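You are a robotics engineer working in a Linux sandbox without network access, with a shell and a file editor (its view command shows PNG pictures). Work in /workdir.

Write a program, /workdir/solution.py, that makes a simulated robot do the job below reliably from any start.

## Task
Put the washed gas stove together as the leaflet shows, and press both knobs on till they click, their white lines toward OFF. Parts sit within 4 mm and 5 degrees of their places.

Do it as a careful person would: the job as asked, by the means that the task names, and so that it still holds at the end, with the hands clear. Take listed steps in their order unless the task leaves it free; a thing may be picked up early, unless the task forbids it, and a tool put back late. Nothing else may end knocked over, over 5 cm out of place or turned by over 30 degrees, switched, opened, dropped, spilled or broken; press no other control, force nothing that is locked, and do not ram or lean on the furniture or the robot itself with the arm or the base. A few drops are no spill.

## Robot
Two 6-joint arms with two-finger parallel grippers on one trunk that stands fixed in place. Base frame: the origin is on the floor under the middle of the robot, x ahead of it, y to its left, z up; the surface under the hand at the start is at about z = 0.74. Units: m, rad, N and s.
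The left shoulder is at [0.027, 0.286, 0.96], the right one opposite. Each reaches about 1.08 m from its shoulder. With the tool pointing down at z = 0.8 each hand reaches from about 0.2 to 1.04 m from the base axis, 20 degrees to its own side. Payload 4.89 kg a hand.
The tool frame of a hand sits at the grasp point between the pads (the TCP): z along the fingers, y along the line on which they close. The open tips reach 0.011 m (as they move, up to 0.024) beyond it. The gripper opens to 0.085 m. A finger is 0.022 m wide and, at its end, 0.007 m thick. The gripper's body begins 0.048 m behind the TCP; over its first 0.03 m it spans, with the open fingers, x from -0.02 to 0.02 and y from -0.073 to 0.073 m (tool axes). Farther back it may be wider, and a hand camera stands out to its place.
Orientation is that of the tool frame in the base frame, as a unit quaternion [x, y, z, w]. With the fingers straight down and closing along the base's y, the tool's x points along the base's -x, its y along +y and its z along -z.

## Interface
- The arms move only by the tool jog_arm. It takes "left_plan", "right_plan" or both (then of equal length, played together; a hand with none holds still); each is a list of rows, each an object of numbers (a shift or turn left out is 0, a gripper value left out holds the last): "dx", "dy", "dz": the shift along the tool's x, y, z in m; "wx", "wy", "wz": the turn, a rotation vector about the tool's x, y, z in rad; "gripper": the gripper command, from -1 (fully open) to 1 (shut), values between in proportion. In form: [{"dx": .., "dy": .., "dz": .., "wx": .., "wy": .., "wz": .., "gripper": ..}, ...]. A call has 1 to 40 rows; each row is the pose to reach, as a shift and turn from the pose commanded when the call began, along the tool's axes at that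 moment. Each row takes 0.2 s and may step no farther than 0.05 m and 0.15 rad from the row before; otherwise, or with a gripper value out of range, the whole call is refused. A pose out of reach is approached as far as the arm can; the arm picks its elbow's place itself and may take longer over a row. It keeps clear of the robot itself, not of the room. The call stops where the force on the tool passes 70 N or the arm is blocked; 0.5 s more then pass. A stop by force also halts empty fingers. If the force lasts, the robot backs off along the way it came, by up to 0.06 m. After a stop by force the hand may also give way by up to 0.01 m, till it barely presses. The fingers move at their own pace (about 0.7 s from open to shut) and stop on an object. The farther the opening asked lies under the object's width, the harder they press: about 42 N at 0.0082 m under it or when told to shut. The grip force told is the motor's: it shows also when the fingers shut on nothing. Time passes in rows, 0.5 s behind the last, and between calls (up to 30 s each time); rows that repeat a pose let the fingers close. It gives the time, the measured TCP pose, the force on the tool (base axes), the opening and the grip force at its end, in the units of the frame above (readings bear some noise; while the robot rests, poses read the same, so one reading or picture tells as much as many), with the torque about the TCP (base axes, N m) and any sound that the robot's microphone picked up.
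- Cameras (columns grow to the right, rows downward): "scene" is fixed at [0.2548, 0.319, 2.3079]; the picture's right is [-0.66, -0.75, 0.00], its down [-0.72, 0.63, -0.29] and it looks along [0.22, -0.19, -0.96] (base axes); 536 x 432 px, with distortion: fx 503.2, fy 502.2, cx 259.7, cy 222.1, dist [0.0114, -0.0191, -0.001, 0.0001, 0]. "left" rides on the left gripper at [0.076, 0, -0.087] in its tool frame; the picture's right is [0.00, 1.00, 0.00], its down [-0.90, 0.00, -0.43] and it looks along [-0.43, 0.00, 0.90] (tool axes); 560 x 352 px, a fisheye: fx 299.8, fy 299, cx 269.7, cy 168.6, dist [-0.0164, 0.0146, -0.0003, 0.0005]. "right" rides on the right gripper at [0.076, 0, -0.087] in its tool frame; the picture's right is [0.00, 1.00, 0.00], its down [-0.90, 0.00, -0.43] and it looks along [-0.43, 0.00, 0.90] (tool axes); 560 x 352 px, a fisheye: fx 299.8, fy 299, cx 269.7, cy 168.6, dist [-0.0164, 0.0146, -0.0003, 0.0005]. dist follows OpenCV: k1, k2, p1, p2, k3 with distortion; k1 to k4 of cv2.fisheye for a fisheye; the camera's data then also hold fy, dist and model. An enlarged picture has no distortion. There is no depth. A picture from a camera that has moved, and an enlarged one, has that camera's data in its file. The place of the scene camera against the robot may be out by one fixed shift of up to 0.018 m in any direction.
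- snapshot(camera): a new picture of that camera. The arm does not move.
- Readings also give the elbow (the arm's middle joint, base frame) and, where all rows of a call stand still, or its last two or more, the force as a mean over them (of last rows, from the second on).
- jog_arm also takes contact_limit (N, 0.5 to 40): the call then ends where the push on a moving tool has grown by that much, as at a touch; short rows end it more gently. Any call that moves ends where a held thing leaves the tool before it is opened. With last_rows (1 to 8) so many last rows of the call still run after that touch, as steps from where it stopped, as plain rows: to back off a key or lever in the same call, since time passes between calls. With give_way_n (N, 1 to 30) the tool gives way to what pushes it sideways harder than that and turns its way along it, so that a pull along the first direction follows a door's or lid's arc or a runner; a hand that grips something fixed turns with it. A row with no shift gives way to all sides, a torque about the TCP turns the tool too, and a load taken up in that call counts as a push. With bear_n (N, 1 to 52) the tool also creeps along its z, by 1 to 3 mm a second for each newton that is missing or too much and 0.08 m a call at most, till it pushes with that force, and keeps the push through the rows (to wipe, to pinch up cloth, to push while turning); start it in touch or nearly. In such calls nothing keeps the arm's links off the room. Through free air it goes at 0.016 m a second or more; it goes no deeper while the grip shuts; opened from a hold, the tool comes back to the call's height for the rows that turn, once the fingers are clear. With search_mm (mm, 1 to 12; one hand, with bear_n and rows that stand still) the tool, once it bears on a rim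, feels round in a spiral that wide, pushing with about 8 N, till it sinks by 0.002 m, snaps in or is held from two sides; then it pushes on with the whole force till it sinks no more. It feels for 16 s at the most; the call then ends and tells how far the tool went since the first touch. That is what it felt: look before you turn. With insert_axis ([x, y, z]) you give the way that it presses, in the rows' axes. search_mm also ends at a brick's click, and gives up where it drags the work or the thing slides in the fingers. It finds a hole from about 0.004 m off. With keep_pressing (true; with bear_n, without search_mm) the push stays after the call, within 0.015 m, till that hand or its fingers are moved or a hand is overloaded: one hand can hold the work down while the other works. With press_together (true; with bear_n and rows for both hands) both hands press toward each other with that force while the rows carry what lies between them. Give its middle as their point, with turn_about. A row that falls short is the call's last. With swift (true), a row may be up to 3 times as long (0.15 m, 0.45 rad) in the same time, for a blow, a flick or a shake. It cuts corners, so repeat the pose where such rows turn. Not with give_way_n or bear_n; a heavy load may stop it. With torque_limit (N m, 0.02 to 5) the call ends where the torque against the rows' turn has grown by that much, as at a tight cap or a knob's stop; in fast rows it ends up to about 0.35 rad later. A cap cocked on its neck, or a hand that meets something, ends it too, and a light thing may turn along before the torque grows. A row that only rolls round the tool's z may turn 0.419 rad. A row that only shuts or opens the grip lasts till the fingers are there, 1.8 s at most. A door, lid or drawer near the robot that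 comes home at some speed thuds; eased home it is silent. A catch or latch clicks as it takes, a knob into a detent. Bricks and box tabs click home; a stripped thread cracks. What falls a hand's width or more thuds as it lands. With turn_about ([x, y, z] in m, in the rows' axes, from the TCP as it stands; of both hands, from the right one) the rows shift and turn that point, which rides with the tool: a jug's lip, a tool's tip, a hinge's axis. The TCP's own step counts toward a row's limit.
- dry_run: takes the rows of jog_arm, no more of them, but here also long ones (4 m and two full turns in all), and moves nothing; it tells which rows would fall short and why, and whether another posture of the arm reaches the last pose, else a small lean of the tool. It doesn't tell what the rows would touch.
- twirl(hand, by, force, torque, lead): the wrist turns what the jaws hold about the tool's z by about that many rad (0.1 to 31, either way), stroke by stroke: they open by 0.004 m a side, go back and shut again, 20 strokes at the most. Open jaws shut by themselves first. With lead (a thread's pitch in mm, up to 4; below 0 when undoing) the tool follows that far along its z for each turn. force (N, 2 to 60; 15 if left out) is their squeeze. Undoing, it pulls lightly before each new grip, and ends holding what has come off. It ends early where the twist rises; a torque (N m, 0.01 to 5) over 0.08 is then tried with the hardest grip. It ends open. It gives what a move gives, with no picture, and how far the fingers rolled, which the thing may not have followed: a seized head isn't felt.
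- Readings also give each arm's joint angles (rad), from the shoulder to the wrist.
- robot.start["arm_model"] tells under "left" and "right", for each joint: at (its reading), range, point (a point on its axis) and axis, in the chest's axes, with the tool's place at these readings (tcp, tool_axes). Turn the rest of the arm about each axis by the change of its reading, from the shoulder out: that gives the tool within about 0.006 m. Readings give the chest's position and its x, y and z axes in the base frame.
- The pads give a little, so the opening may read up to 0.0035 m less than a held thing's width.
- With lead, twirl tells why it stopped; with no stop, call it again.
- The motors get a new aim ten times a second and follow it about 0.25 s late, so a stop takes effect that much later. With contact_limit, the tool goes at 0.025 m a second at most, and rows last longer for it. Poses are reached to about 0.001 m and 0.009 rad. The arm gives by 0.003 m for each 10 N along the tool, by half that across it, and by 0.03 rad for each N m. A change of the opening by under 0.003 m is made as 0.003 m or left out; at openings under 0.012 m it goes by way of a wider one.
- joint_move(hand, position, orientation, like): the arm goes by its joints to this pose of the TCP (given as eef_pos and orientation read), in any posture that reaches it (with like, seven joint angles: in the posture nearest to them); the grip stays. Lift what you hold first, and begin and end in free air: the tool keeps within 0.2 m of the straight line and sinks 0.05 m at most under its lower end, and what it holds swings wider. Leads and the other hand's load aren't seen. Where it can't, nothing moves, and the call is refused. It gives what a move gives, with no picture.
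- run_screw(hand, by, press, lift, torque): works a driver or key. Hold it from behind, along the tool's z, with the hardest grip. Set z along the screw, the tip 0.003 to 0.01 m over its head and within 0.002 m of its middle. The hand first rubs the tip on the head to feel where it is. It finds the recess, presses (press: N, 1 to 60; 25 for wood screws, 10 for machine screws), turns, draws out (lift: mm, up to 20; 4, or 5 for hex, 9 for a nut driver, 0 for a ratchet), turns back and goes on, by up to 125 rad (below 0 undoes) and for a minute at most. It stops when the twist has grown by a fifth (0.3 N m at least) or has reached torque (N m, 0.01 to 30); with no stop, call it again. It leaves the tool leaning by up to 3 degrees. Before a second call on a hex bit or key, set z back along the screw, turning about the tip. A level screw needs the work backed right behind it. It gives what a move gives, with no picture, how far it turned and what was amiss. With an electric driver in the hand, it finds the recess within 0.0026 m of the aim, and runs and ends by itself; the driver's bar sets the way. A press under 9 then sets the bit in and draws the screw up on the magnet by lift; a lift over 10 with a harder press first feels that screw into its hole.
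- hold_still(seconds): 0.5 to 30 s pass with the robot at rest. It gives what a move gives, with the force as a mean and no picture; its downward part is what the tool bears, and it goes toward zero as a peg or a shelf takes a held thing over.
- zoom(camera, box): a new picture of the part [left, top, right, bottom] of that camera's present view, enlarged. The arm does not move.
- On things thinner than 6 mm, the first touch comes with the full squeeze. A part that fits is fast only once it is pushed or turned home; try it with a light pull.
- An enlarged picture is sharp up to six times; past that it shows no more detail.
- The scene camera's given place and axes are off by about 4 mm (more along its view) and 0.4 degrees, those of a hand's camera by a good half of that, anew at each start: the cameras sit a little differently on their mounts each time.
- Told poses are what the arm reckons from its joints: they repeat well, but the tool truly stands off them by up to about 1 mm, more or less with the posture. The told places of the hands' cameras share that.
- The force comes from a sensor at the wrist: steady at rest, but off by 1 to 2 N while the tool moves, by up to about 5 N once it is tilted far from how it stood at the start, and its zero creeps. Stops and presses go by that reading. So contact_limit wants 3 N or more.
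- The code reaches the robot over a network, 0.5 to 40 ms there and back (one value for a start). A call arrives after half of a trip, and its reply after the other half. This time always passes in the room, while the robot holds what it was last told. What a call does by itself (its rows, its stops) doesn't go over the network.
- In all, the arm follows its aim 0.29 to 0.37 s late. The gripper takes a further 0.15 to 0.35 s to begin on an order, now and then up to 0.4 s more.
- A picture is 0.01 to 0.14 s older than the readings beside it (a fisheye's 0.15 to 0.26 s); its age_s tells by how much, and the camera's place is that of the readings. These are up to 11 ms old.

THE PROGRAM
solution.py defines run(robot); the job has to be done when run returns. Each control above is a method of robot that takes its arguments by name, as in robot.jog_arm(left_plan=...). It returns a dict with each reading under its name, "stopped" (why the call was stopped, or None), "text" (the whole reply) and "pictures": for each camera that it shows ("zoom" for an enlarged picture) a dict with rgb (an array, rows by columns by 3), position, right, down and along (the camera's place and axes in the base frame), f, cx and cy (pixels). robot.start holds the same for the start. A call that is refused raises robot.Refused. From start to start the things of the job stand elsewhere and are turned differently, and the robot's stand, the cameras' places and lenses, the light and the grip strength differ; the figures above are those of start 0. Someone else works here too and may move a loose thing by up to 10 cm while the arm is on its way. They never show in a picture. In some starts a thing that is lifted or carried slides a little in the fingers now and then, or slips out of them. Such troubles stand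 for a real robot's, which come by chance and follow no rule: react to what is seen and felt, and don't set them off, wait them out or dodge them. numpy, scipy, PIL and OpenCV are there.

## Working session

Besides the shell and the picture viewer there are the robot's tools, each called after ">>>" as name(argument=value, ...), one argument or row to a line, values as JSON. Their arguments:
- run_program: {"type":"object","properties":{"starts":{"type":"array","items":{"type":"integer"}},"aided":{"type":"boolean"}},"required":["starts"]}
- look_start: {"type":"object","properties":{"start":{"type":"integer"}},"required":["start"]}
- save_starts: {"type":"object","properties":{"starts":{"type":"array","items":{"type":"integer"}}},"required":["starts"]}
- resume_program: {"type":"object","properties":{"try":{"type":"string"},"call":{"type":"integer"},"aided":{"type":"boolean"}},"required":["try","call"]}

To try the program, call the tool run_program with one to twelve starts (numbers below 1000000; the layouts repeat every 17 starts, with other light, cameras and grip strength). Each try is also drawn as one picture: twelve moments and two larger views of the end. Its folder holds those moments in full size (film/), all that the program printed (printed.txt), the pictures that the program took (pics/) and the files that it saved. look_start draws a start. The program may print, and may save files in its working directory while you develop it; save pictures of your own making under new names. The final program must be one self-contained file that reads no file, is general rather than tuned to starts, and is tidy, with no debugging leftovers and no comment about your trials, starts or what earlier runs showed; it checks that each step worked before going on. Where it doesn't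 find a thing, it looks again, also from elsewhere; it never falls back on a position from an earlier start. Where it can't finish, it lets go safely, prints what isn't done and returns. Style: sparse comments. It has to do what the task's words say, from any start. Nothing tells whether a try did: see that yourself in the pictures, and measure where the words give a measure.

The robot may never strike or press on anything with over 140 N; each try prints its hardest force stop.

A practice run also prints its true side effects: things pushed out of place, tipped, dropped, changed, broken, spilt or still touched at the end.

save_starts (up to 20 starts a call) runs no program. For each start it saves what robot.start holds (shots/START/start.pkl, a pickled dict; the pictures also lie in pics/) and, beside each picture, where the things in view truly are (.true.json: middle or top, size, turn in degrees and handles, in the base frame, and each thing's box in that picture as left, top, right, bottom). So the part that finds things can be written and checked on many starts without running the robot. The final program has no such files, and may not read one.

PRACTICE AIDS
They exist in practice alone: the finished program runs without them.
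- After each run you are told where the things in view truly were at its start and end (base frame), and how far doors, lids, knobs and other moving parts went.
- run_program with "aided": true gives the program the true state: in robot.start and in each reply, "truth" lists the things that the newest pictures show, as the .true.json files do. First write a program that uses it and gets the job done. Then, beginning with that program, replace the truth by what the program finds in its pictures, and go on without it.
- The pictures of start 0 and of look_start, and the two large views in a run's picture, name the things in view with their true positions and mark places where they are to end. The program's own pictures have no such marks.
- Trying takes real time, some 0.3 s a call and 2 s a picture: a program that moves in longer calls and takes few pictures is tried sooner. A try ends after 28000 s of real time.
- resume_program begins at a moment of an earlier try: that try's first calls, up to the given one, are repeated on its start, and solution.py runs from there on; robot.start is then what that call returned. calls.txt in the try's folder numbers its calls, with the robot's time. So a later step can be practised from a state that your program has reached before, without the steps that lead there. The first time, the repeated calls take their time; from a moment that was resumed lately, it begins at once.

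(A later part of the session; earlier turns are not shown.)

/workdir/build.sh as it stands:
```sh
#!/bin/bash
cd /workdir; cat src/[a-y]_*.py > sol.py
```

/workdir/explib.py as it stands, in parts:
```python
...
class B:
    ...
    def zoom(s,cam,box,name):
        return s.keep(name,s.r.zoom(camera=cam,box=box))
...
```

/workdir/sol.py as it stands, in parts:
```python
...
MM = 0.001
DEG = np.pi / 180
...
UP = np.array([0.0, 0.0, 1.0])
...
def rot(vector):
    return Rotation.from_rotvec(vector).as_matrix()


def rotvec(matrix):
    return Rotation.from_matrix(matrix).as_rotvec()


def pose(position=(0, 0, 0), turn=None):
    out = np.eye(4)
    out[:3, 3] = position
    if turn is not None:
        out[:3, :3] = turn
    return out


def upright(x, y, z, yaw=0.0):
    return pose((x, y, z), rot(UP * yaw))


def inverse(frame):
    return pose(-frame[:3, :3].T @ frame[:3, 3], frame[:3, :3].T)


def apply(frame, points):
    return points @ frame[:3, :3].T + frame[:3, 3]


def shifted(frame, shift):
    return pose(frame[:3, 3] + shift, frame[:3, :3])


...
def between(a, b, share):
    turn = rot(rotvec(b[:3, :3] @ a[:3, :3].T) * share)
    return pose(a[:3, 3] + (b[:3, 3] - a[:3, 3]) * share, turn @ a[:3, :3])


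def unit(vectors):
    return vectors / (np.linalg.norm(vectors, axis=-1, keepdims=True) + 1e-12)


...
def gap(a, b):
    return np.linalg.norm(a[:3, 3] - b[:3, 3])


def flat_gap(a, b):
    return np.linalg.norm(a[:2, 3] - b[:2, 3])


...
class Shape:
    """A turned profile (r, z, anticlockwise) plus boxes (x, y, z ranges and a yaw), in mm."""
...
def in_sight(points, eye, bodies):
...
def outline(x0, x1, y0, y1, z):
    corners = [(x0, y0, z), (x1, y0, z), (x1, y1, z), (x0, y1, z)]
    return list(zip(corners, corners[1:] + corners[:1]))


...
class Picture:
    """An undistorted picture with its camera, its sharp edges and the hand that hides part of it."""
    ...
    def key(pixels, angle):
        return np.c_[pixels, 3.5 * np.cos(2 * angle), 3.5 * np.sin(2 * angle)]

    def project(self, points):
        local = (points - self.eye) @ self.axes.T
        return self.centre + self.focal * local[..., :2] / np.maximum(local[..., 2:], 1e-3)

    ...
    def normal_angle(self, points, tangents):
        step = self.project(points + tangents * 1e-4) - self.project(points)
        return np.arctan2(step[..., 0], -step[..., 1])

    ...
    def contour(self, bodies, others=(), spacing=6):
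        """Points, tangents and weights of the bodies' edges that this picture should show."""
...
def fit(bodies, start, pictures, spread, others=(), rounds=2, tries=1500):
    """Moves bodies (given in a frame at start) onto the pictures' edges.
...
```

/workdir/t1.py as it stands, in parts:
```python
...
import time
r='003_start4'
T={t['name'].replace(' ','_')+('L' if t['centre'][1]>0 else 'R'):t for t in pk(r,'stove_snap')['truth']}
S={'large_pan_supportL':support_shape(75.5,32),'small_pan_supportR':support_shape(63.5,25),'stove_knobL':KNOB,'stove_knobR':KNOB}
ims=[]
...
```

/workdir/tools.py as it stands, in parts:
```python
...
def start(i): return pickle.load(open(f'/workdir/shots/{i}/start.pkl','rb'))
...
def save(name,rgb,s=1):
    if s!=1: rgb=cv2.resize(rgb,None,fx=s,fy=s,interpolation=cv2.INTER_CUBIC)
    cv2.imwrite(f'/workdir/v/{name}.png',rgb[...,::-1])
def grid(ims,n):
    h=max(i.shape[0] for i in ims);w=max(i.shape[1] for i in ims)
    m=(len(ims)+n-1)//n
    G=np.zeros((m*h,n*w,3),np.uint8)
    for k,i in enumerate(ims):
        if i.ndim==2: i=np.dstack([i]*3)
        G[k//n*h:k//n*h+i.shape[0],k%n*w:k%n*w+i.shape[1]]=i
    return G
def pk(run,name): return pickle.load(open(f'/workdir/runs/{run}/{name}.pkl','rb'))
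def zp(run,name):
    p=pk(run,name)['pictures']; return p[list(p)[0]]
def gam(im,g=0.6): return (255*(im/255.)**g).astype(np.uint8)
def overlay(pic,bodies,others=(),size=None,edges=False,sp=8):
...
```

View /workdir/v/a.png

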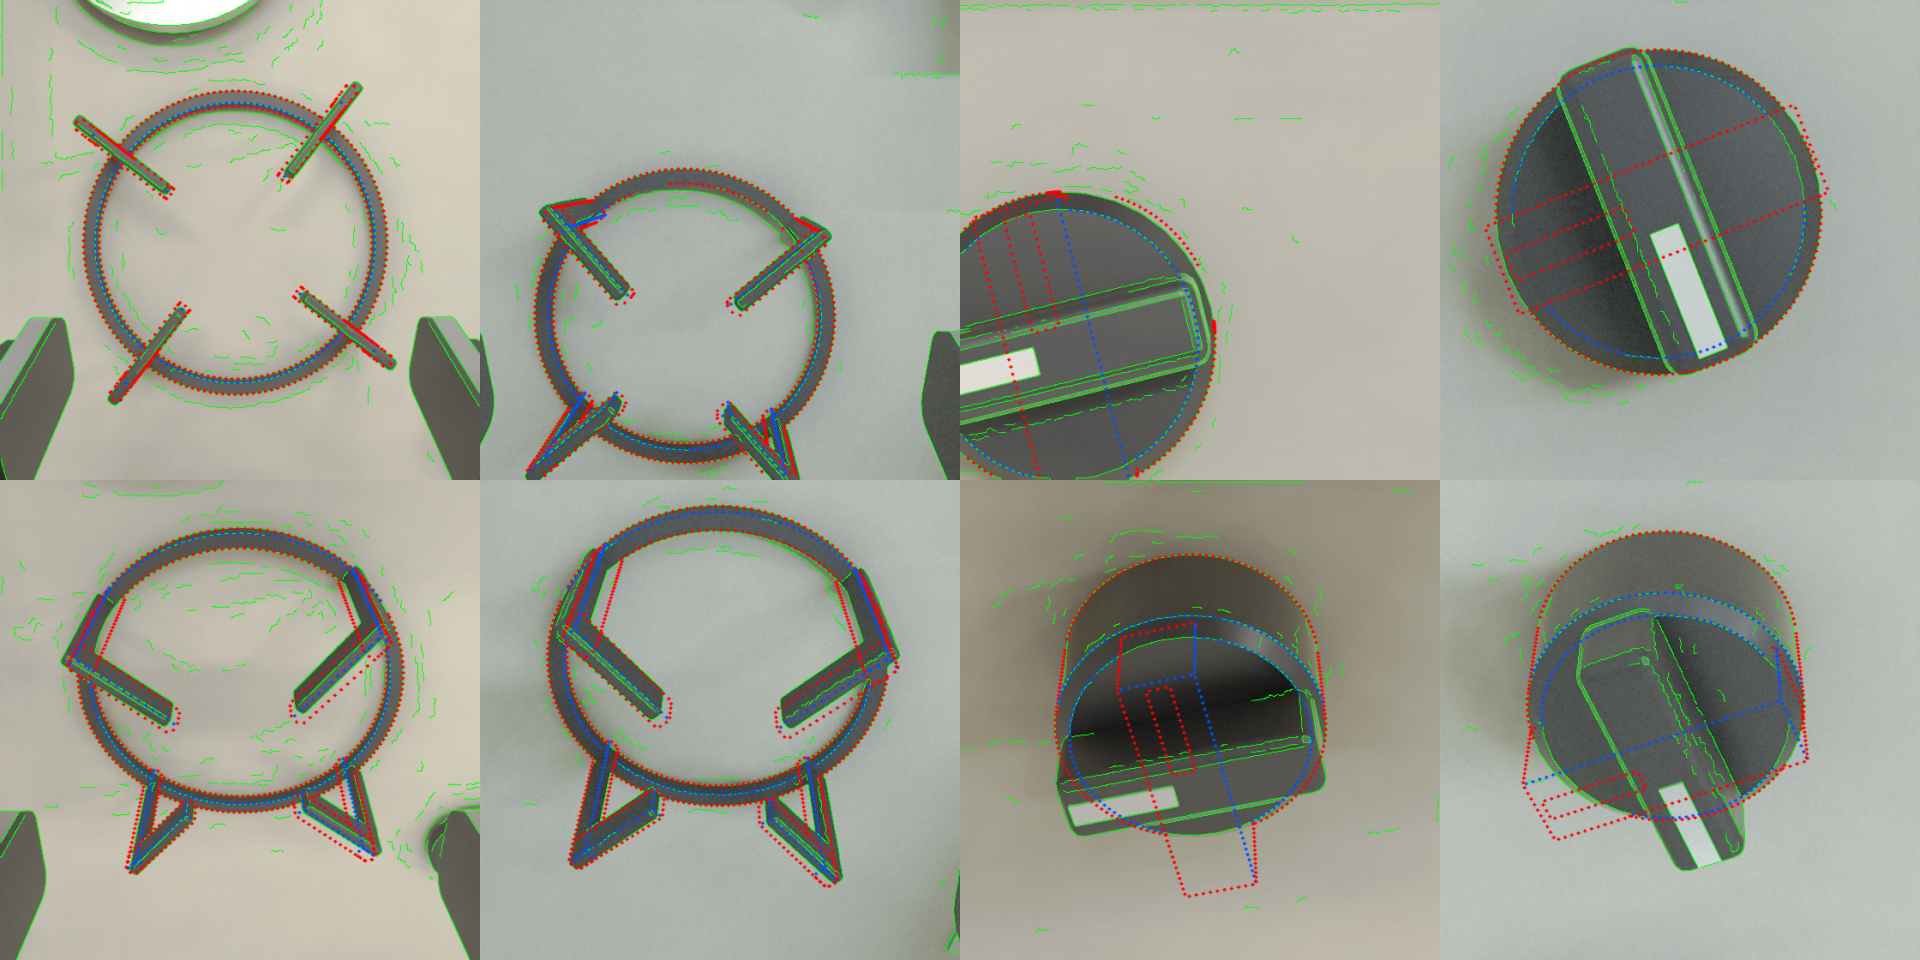

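```bash
cd /workdir; cat > t2.py <<'E'
from tools import *
from sol import *
import sys
r='003_start4'
T={t['name'].replace(' ','_')+('L' if t['centre'][1]>0 else 'R'):t for t in pk(r,'stove_snap')['truth']}
def quick(shape,frame,p,spread,blur):
    m=fit([(shape,np.eye(4))],frame,[p],spread,rounds=1,tries=40)
    P,Tn,W=p.contour([(shape,m.pose)])
    px=p.project(P);a=p.normal_angle(P,Tn);d,i=p.tree.query(p.key(px,a));off=((p.edge_at[i]-px)*np.c_[np.cos(a),np.sin(a)]).sum(1)
    off=np.where(d<3+2*blur,off,99)
    return (W*np.exp(-.5*(off/blur)**2)).sum()/W.sum(),m.pose
def tune(make,dims,views,spread):
    def ev(d,blur): 
        s=make(**d); o=[quick(s,f,p,spread,blur) for p,f in views]
        return np.mean([x[0] for x in o]),[x[1] for x in o]
    for step,blur in [(1,3),(.5,2),(.25,1.2),(.1,1)]:
        best,F=ev(dims,blur)
        for rep in range(2):
          for k in list(dims):
            for sg in (1,-1):
                while True:
                    d=dict(dims);d[k]=round(d[k]+sg*step,2);sc,F2=ev(d,blur)
                    if sc>best+1e-4: best,dims,F=sc,d,F2
                    else: break
          views[:]=[(p,f) for (p,_),f in zip(views,F)]
    print(dims,round(best,2),flush=True); return make(**dims)
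def tv(k):
    return [(Picture(zp(r,k+'_'+v)),upright(*T[k]['centre'][:2],0.74,T[k]['yaw']*DEG)) for v in ['top','obl']]
def init(s,V,sp): return [(p,fit([(s,np.eye(4))],f,[p],sp).pose) for p,f in V]
ims=[]
if sys.argv[1]=='1':
  for k,R,inn in [('large_pan_supportL',75.5,35),('small_pan_supportR',63.5,28)]:
    def mk(w,h,u0,u1,t,inner,b,top,R=R):
        arms=[box+(yaw,) for yaw in (45,135,225,315) for box in (((u0,u1),(-t,t),(0,top)),((inner,u1),(-t,t),(b,top)))]
        return Shape([(R-w,0),(R,0),(R,h),(R-w,h)],arms,shade='black')
    d=dict(w=6,h=6,u0=R-6,u1=R,t=2.4,inner=inn,b=52,top=62.5)
    V=init(mk(**d),tv(k),[.003,.003,.003,0,0,.02])
    s=tune(mk,d,V,[.0005,.0005,.0005,.002,.002,.003]); ims+=[overlay(p,[(s,f)],size=400) for p,f in V]
else:
  def mk(l,t,top,a,b,w):
    return Shape([(4.5,0),(18,0),(18,16),(16,18),(0,18),(0,14),(3,14),(3,1.5)],[((-t,t),(-l,l),(17,top))],outline(-w,w,a,b,29.1),'black')
  d=dict(l=17,t=4.8,top=28.6,a=3,b=16,w=1.5)
  V=init(mk(**d),tv('stove_knobL')+tv('stove_knobR'),[.003,.003,.003,0,0,.02])
  s=tune(mk,d,V,[.0003,.0003,.0003,.002,.002,.003]); ims+=[overlay(p,[(s,f)],size=400) for p,f in V]
save('b'+sys.argv[1],grid(ims,4))
E
(OMP_NUM_THREADS=1 timeout 550 python3 t2.py 1 &  OMP_NUM_THREADS=1 timeout 550 python3 t2.py 2; wait)
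python3 -c "
from tools import *
r='005_start1'
ims=[cv2.imread('v/b1.png')[...,::-1],cv2.imread('v/b2.png')[...,::-1]]
ims.append(np.hstack([cv2.resize(gam(zp(r,n+'_s0')['rgb'])[90:330,100:440],(533,400)) for n in ['large_burner_baseL','large_burner_capL','small_flame_ringR']]))
save('a',grid(ims,1))"
```

```text
{'l': 16.65, 't': 4.8, 'top': 27.5, 'a': 5.5, 'b': 15.75, 'w': 1.6} 0.74
{'w': 5.85, 'h': 6.65, 'u0': 71.0, 'u1': 78.3, 't': 2.4, 'inner': 34.4, 'b': 49.9, 'top': 61.0} 0.84
{'w': 6.25, 'h': 5.75, 'u0': 58.75, 'u1': 66.0, 't': 2.3, 'inner': 27.5, 'b': 48.65, 'top': 60.1} 0.81
```

View /workdir/v/a.png

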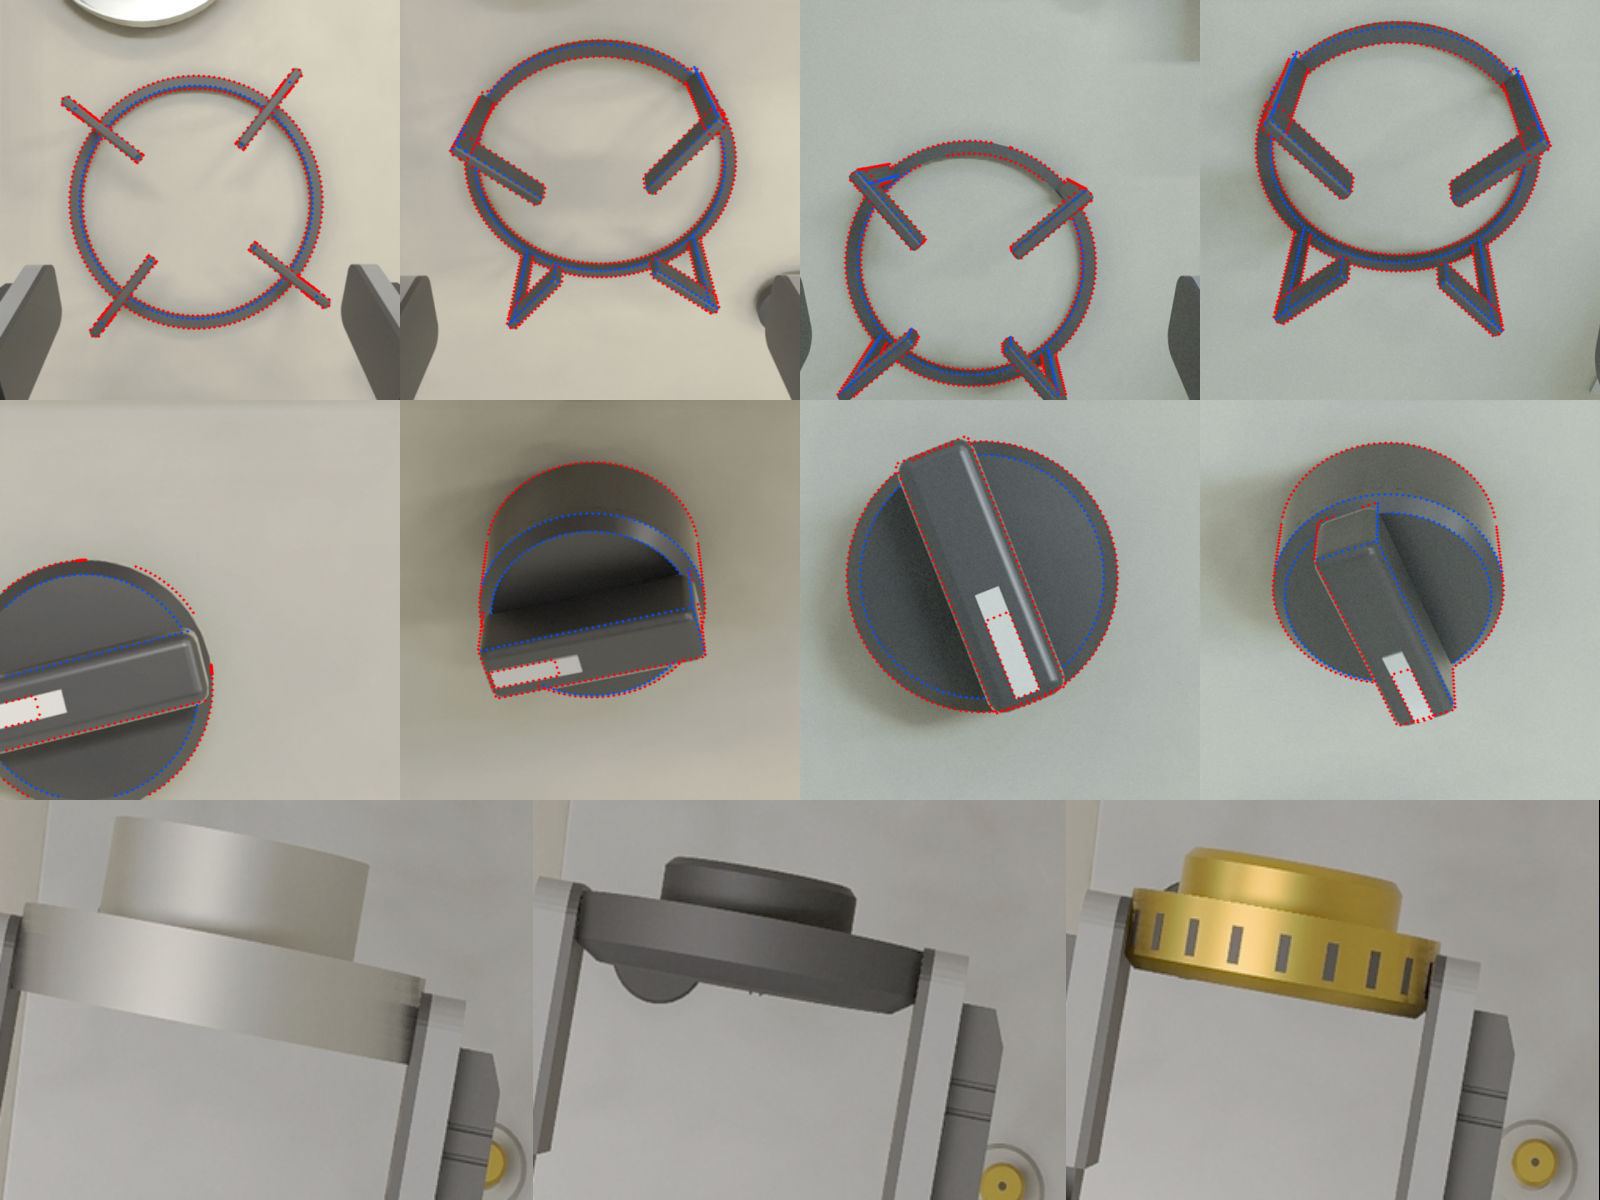

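```bash
cd /workdir; cat > t3.py <<'E'
from tools import *
r='005_start1'
ims=[gam(zp(r,'small_pan_supportR_'+s)['rgb']) for s in ['s0','s1','hand']]
ims.append(gam(zp(r,'small_drip_panR_s0')['rgb']))
ims.append(gam(zp(r,'large_drip_panL_s0')['rgb']))
ims.append(gam(zp(r,'small_burner_baseR_hand')['rgb']))
save('a',grid(ims,3))
E
python3 t3.py
```

```text
(no output)
```

View /workdir/v/a.png

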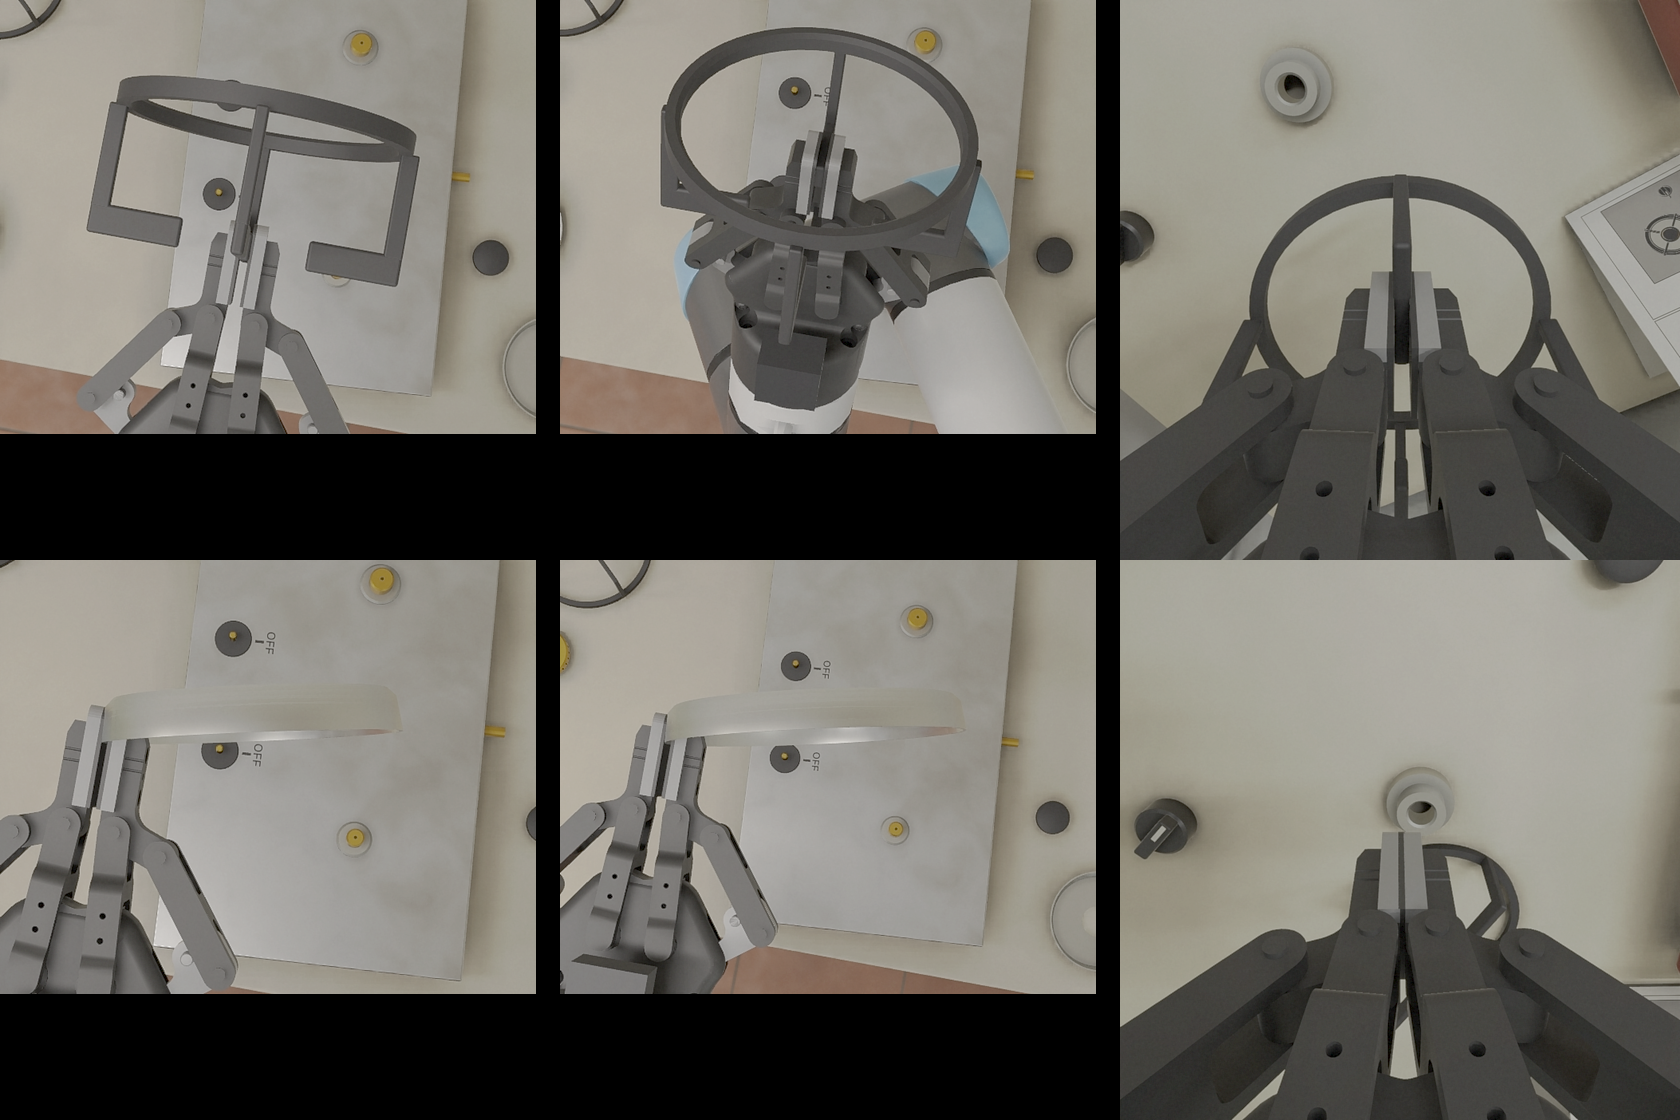

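```bash
cd /workdir; cat > src/b_shapes.py <<'E'

def outline(x0, x1, y0, y1, z):
    corners = [(x0, y0, z), (x1, y0, z), (x1, y1, z), (x0, y1, z)]
    return list(zip(corners, corners[1:] + corners[:1]))


def pan_shape(r, hole):
    return Shape([(hole, 0), (r - 4.5, 0), (r - 2.2, 2.5), (r, 16), (r - 1.6, 16), (r - 3.7, 3.8),
                  (r - 6, 2), (hole, 2)])


def base_shape(r, bore, stem):
    return Shape([(bore + 1.5, 0), (stem, 0), (stem, 14), (r, 14), (r, 26), (r - 4.5, 26),
                  (r - 6, 24.5), (r - 6, 18), (bore, 18), (bore, 1.5)])


def ring_shape(r, bore):
    return Shape([(bore, 0), (r - 8, 0), (r - 6.5, 1.5), (r - 6.5, 7), (r, 7), (r, 16), (r - 2, 18),
                  (bore + 1.5, 18), (bore, 16.5)], shade="brass")


def cap_shape(r, plug):
    return Shape([(0, 0), (plug - 1.5, 0), (plug, 1.5), (plug, 7), (r, 7), (r, 13), (r - 3.5, 16), (0, 16)],
                 shade="black")


def support_shape(r, inner):
    arms = [box + (yaw,) for yaw in (45, 135, 225, 315) for box in (
        ((r - 4.7, r + 2.7), (-2.3, 2.3), (7, 62.6)), ((inner, r + 2.7), (-2.3, 2.3), (51.3, 62.6)))]
    return Shape([(r - 4, 0), (r, 0), (r, 8), (r - 6, 8), (r - 6, 2)], arms, shade="black")


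def jet_shape(r):
    return Shape([(0, 0), (r + 8, 0), (r + 8, 2), (r + 6, 4), (r, 4), (r, 16.5), (r - 1.5, 18), (0, 18)])


KNOB = Shape([(4.5, 0), (18, 0), (18, 16), (16, 18), (0, 18), (0, 14), (3, 14), (3, 1.5)],
             [((-4.8, 4.8), (-16.7, 16.7), (17, 28))], outline(-1.6, 1.6, 2, 15.8, 29), "black")
SPINDLE = Shape([(0, 0), (17, 0), (17, 3), (16, 4), (3, 4), (3, 17), (2, 18), (0, 18)])

E
cat > src/d_arm.py <<'E'

# ---------------------------------------------------------------- arms

FULL_OPENING = 0.085


class Setback(Exception):
    """A step did not go as planned; the caller looks again and retries."""


class Slipped(Setback):
    """The held part has left the fingers."""


def tip_of(width):
    """How far the fingertips reach beyond the TCP at this opening."""
    return np.sqrt(0.0567 ** 2 - (width / 2 - 0.0055) ** 2) - 0.0323


def pad_boxes(width):
    half, tip = width / 2 / MM, tip_of(width) / MM
    return [((-11, 11), (s * half, s * (half + 7)), (tip - 37.5, tip)) for s in (1, -1)]


def hand_shape(width):
    half, tip = width / 2 / MM, tip_of(width) / MM
    boxes = pad_boxes(width)
    for s in (1, -1):
        boxes += [((-8, 8), (s * (half + 7), s * (half + 14.5)), (tip - 50, tip - 7)),
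                  ((-19, 19), (s * half, s * (half + 18)), (tip - 62, tip - 39)),
                  ((-15, 15), (s * half, s * min(half + 42, 73)), (tip - 62, tip - 44))]
    boxes += [((-20, 20), (-70, 70), (-78, -46)), ((-40, 40), (-62, 62), (-110, -66)),
              ((-45, 45), (-45, 45), (-200, -110))]
    return Shape(boxes=boxes)


CAMERA_HOUSING = Shape(boxes=[((40, 98), (-22, 22), (-130, -78))])


def pointing(yaw, lean=0.0):
    """Tool axes with the camera behind heading yaw and the fingers leaning ahead by lean."""
    return rot(UP * yaw) @ rot((0, -lean, 0)) @ np.diag([-1.0, 1.0, -1.0])


class Arm:
    def __init__(self, robot, side):
        self.robot, self.side = robot, side
        self.outward = 1 if side == "left" else -1
        self.reading = robot.start
        self.aim = self.tool
        self.lens = robot.start["pictures"][side]
        self.lens_turn = np.array([self.lens[k] for k in ("right", "down", "along")]) @ self.aim[:3, :3]
        self.lens_at = apply(inverse(self.aim), np.array(self.lens["position"]))
        self.lens_error = np.zeros(3)
        self.load = self.load_pose = None
        self._shapes = {}
        model = robot.start["arm_model"][side]
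        point, axis = np.array(model["point"]), np.array(model["axis"])
        down = np.array(model["tool_axes"][2])
        self.shoulder = point[0] + robot.start["chest position"]
        self.tool_length = (np.array(model["tcp"]) - point[5]) @ down
        wrist = model["tcp"] - self.tool_length * down
        self.side_step = (wrist - point[0]) @ axis[1]
        self.wrist_length = np.linalg.norm(wrist - point[5])
        self.upper, self.fore = (np.linalg.norm(np.cross(point[b] - point[a], axis[1])) for a, b in ((1, 3), (3, 4)))
        self.roll_range = model["range"][6][1]

    @property
    def tool(self):
        return pose(self.reading[self.side + "_eef_pos"],
                    Rotation.from_quat(self.reading[self.side + "_orientation"]).as_matrix())

    @property
    def width(self):
        return float(self.reading[self.side + "_width"])

    def shape(self, width=None):
        key = round((self.width if width is None else width) / MM)
        if key not in self._shapes:
            self._shapes[key] = hand_shape(key * MM)
        return self._shapes[key]

    def posture(self, frames):
        """Spare reach, last joint's angle, wrist axis and wrist joints' places for tool poses."""
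        down = frames[..., :3, 2]
        wrist = frames[..., :3, 3] - self.tool_length * down
        way = wrist - self.shoulder
        span = np.maximum(np.hypot(way[..., 0], way[..., 1]), 0.2)
        heading = np.arctan2(way[..., 1], way[..., 0]) - np.arcsin(self.side_step / span)
        across = np.stack([-np.sin(heading), np.cos(heading), 0 * heading], -1)
        axis = unit(np.cross(down, across))
        middle = wrist - self.wrist_length * axis
        forearm_end = middle - self.side_step * across
        stretch = np.linalg.norm(forearm_end - self.shoulder, axis=-1)
        spare = np.minimum(self.upper + self.fore - stretch, stretch - 0.26)
        spare = np.where(np.abs((down * across).sum(-1)) < 0.9, spare, -1)
        roll = np.arctan2((frames[..., :3, 1] * axis).sum(-1), -(frames[..., :3, 0] * axis).sum(-1))
        return spare, roll, axis, np.stack([wrist, middle, forearm_end], -2)

    def reaches(self, frames, margin=0.012):
        spare, roll = self.posture(frames)[:2]
        return (spare > margin) & (np.abs(roll) < self.roll_range - 0.08)

    def drawn_in(self, frame, margin=0.02):
        """The pose, moved toward the shoulder as far as needed to be within reach."""
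        inward = unit((self.shoulder - frame[:3, 3]) * (1, 1, 0))
        for _ in range(40):
            if self.posture(frame)[0] > margin:
                break
            frame = shifted(frame, inward * 0.005)
        return frame

    def blend(self, a, b, share):
        """A pose on the way from a to b on which the last joint turns evenly, inside its range."""
        down = unit(a[:3, 2] * (1 - share) + b[:3, 2] * share)
        frame = pose(a[:3, 3] * (1 - share) + b[:3, 3] * share)
        frame[:3, 2] = down
        roll = self.posture(a)[1] * (1 - share) + self.posture(b)[1] * share
        axis = self.posture(frame)[2]
        frame[:3, 0] = -rot(-down * roll) @ axis
        frame[:3, 1] = np.cross(down, frame[:3, 0])
        return frame

    def call(self, rows, **options):
        try:
            self.reading = self.robot.jog_arm(**{self.side + "_plan": rows}, **options)
        except self.robot.Refused as refusal:
            raise Setback(f"move refused: {refusal}")
        stop = self.reading["stopped"]
        if stop:
            self.aim = self.tool
        if self.load and ((stop and "left the tool" in stop) or self.width < 0.0012):
            raise Slipped(f"the {self.load.name} left the fingers")
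        return stop

    def row(self, frame):
        step = inverse(self.aim) @ frame
        return dict(zip(("dx", "dy", "dz", "wx", "wy", "wz"), map(float, np.r_[step[:3, 3], rotvec(step[:3, :3])])))

    def follow(self, frames, **options):
        """Runs poses as rows. True if a touch ended them early."""
        frames = list(frames)
        while frames:
            rows = []
            for frame in frames[:40]:
                row = self.row(frame)
                if rows and np.linalg.norm([row["wx"], row["wy"], row["wz"]]) > 2.2:
                    break
                rows.append(row)
            stop = self.call(rows, **options)
            if stop:
                if "contact_limit" in options and "as much as was asked" in stop:
                    return True
                raise Setback(f"{self.side} arm stopped: {stop}")
            self.aim, frames = frames[len(rows) - 1], frames[len(rows):]
        self.aim = between(self.aim, self.tool, 0.3)
        return False

    def move(self, *goals, speed=0.2, **options):
        """Goes through the goals, easing in and out at each, and comes to rest."""
        frames, last = [], self.aim
        for goal in goals:
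            marks = [self.blend(last, goal, share) for share in np.linspace(0, 1, 9)]
            turn = max(np.linalg.norm(rotvec(b[:3, :3] @ a[:3, :3].T)) for a, b in zip(marks, marks[1:])) * 8
            cruise = max(gap(last, goal) / (speed * 0.2), turn / 0.11)
            if cruise > 0.002:
                steps = np.ones(int(cruise) + 1)
                if cruise > 0.3 and "contact_limit" not in options:
                    steps = np.r_[0.3, 0.7, steps[1:], 0.7, 0.3]
                frames += [self.blend(last, goal, share) for share in np.cumsum(steps) / steps.sum()]
            last = goal
        return self.follow(frames + [last] * (1 if "contact_limit" in options else 2), **options)

    def feel(self, goal, force=5.0):
        """Moves slowly and stops at a touch. True if it touched."""
        return self.move(goal, speed=0.05, contact_limit=force)

    def settle(self, goal):
        """Nudges the tool till it reads within a fraction of a millimetre of the goal."""
        self.move(goal)
        for _ in range(3):
            if flat_gap(self.tool, goal) < 0.35 * MM:
                break
            self.aim = between(self.aim, self.tool, 0.4)
            self.follow([goal, goal])

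    def open(self, width):
        self.load = self.load_pose = None
        if abs(width - self.width) > 0.002:
            self.call([{"gripper": float(np.clip(1 - 2 * width / FULL_OPENING, -1, 1))}])

    def shut(self):
        self.call([{"gripper": 1.0}])

    def eye_at(self, frame):
        return apply(frame, self.lens_at + self.lens_error)

    def pixels(self, frame, points):
        """Where points lie in the whole fisheye picture with the tool at frame."""
        x, y, z = ((apply(inverse(frame), points) - self.lens_at) @ self.lens_turn.T).T
        off = np.hypot(x, y) + 1e-9
        bend = self.lens["f"] * np.arctan2(off, z) / off
        return np.c_[self.lens["cx"] + x * bend, self.lens["cy"] + y * bend]

    @property
    def picture_size(self):
        return np.array(np.shape(self.lens["rgb"])[1::-1])

    def look(self, points, border=12):
        """An enlarged picture of the part of the view that holds these points."""
        tool = self.tool
        pixels = self.pixels(tool, np.array(points))
        low, high = pixels.min(0) - border, pixels.max(0) + border
        low, high = np.clip(low, 0, self.picture_size - 40), np.clip(high, 40, self.picture_size)
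        size = np.minimum(np.maximum(high - low, max(110, 0.6 * (high - low).max())), self.picture_size)
        low = np.clip((low + high - size) / 2, 0, self.picture_size - size)
        reply = self.robot.zoom(camera=self.side, box=[int(v) for v in np.r_[low, low + size]])
        return Picture(reply["pictures"]["zoom"], tool[:3, :3] @ self.lens_error, [(self.shape(), tool)])

    def calibrate(self):
        """Finds how far the camera sits off its told place, from the open pads that it sees."""
        pads, tool = Shape(boxes=pad_boxes(self.width)), self.tool
        picture = self.look(apply(tool, pads.skin))
        picture.hand = []
        match = fit([(pads, pose())], tool, [picture], (3 * MM,) * 3 + (0,) * 3, tries=4000)
        error = -apply(inverse(tool), match.pose[:3, 3])
        good = match.score > 0.3 and np.linalg.norm(self.lens_error + error) < 9 * MM
        if good:
            self.lens_error = self.lens_error + error
        return good

E
./build.sh
cat > t4.py <<'E'
from tools import *
from sol import *
class R: pass
for i in [0,1,2,5,9]:
    r=R(); r.start=start(i)
    for s in ['left','right']:
        a=Arm(r,s); sp,roll,ax,w=a.posture(a.tool)
        print(i,s,np.round(a.lens_at,4),np.round(a.lens_turn[2],4),a.lens['f'],a.lens['cx'],a.lens['cy'],a.picture_size,round(float(roll),3),r.start[s+'_joint angles'][6],np.round([a.tool_length,a.side_step,a.wrist_length,a.upper,a.fore],4), np.abs(a.blend(a.tool,a.tool,.5)-a.tool).max().round(5))
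ims=[]
for g,w in [(-1,.0851),(-0.5,.0644),(0,.0428),(0.5,.0207)]:
    d=zp('004_start21',f'fing{g}');p=Picture(d)
    Rt=p.axes.T@a.lens_turn; tool=pose(p.eye-Rt@np.array([.0756,0,-.0873]),Rt)
    pads=Shape(boxes=pad_boxes(w))
    m=fit([(pads,pose())],tool,[p],(3*MM,)*3+(0,)*3,tries=4000)
    print(g,np.round(apply(inverse(tool),m.pose[:3,3])*1000,2),m.score)
    ims.append(overlay(p,[(pads,m.pose)],edges=True))
    if g in(-1,0.5):
        hs=hand_shape(w); v,u=np.mgrid[0:560:5,0:560:5]; P=p.eye+unit(np.c_[(np.c_[u.ravel(),v.ravel()]-p.centre)/p.focal,np.ones(u.size)]@p.axes)*0.2
        vis=in_sight(P,p.eye,[(hs,m.pose)]); im=gam(p.rgb).copy()
        for a_,b_ in zip(u.ravel()[~vis],v.ravel()[~vis]): im[b_:b_+2,a_:a_+2]=(255,0,0)
        ims.append(im)
save('a',grid([ims[k] for k in (0,1,5)],3))
E
python3 t4.py
```

```text
0 left [ 0.0764  0.     -0.088 ] [-0.4317 -0.0025  0.902 ] 299.8 269.7 168.6 [560 352] -0.241 0.241 [ 0.2421 -0.1341  0.1     0.425   0.392 ] 0.46378
0 right [ 0.0753  0.0002 -0.0875] [-0.4306 -0.002   0.9025] 299.8 269.7 168.6 [560 352] -0.181 -0.18 [0.2421 0.134  0.1001 0.425  0.392 ] 0.3538
1 left [ 0.0761  0.0002 -0.0882] [-4.309e-01 -7.000e-04  9.025e-01] 299.8 269.7 168.6 [560 352] -0.335 0.333 [ 0.242  -0.1341  0.1     0.425   0.3919] 0.62102
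1 right [ 0.0753 -0.0002 -0.0873] [-4.313e-01 -4.000e-04  9.022e-01] 299.8 269.7 168.6 [560 352] -0.21 -0.209 [0.2421 0.134  0.1    0.425  0.392 ] 0.4083
2 left [ 0.0761 -0.0001 -0.0883] [-4.319e-01  7.000e-04  9.019e-01] 299.8 269.7 168.6 [560 352] -0.241 0.241 [ 0.242 -0.134  0.1    0.425  0.392] 0.46311
2 right [ 0.075   0.0004 -0.0875] [-0.4316  0.001   0.9021] 299.8 269.7 168.6 [560 352] 0.053 0.054 [0.2421 0.134  0.1    0.425  0.392 ] 0.10649
5 left [ 0.0759 -0.0001 -0.0882] [-0.428   0.0018  0.9038] 299.8 269.7 168.6 [560 352] -0.304 0.304 [ 0.242 -0.134  0.1    0.425  0.392] 0.57041
5 right [ 0.0753  0.     -0.0876] [-4.283e-01  9.000e-04  9.036e-01] 299.8 269.7 168.6 [560 352] -0.136 -0.136 [0.2421 0.134  0.1    0.425  0.392 ] 0.26802
9 left [ 0.0762 -0.0003 -0.0882] [-4.296e-01  7.000e-04  9.030e-01] 299.8 269.7 168.6 [560 352] -0.293 0.293 [ 0.242 -0.134  0.1    0.425  0.392] 0.55368
9 right [ 0.0752 -0.0002 -0.0876] [-0.4291  0.0011  0.9033] 299.8 269.7 168.6 [560 352] -0.303 -0.304 [0.2421 0.1341 0.1    0.425  0.392 ] 0.56946
-1 [ 0.59 -0.85  1.98] 0.5838079807514451
-0.5 [ 0.28 -0.88  2.07] 0.6460177452871961
0 [ 0.41 -0.88  1.81] 0.6243335598007025
0.5 [-0.25 -0.93  0.66] 0.6145814238650448
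```

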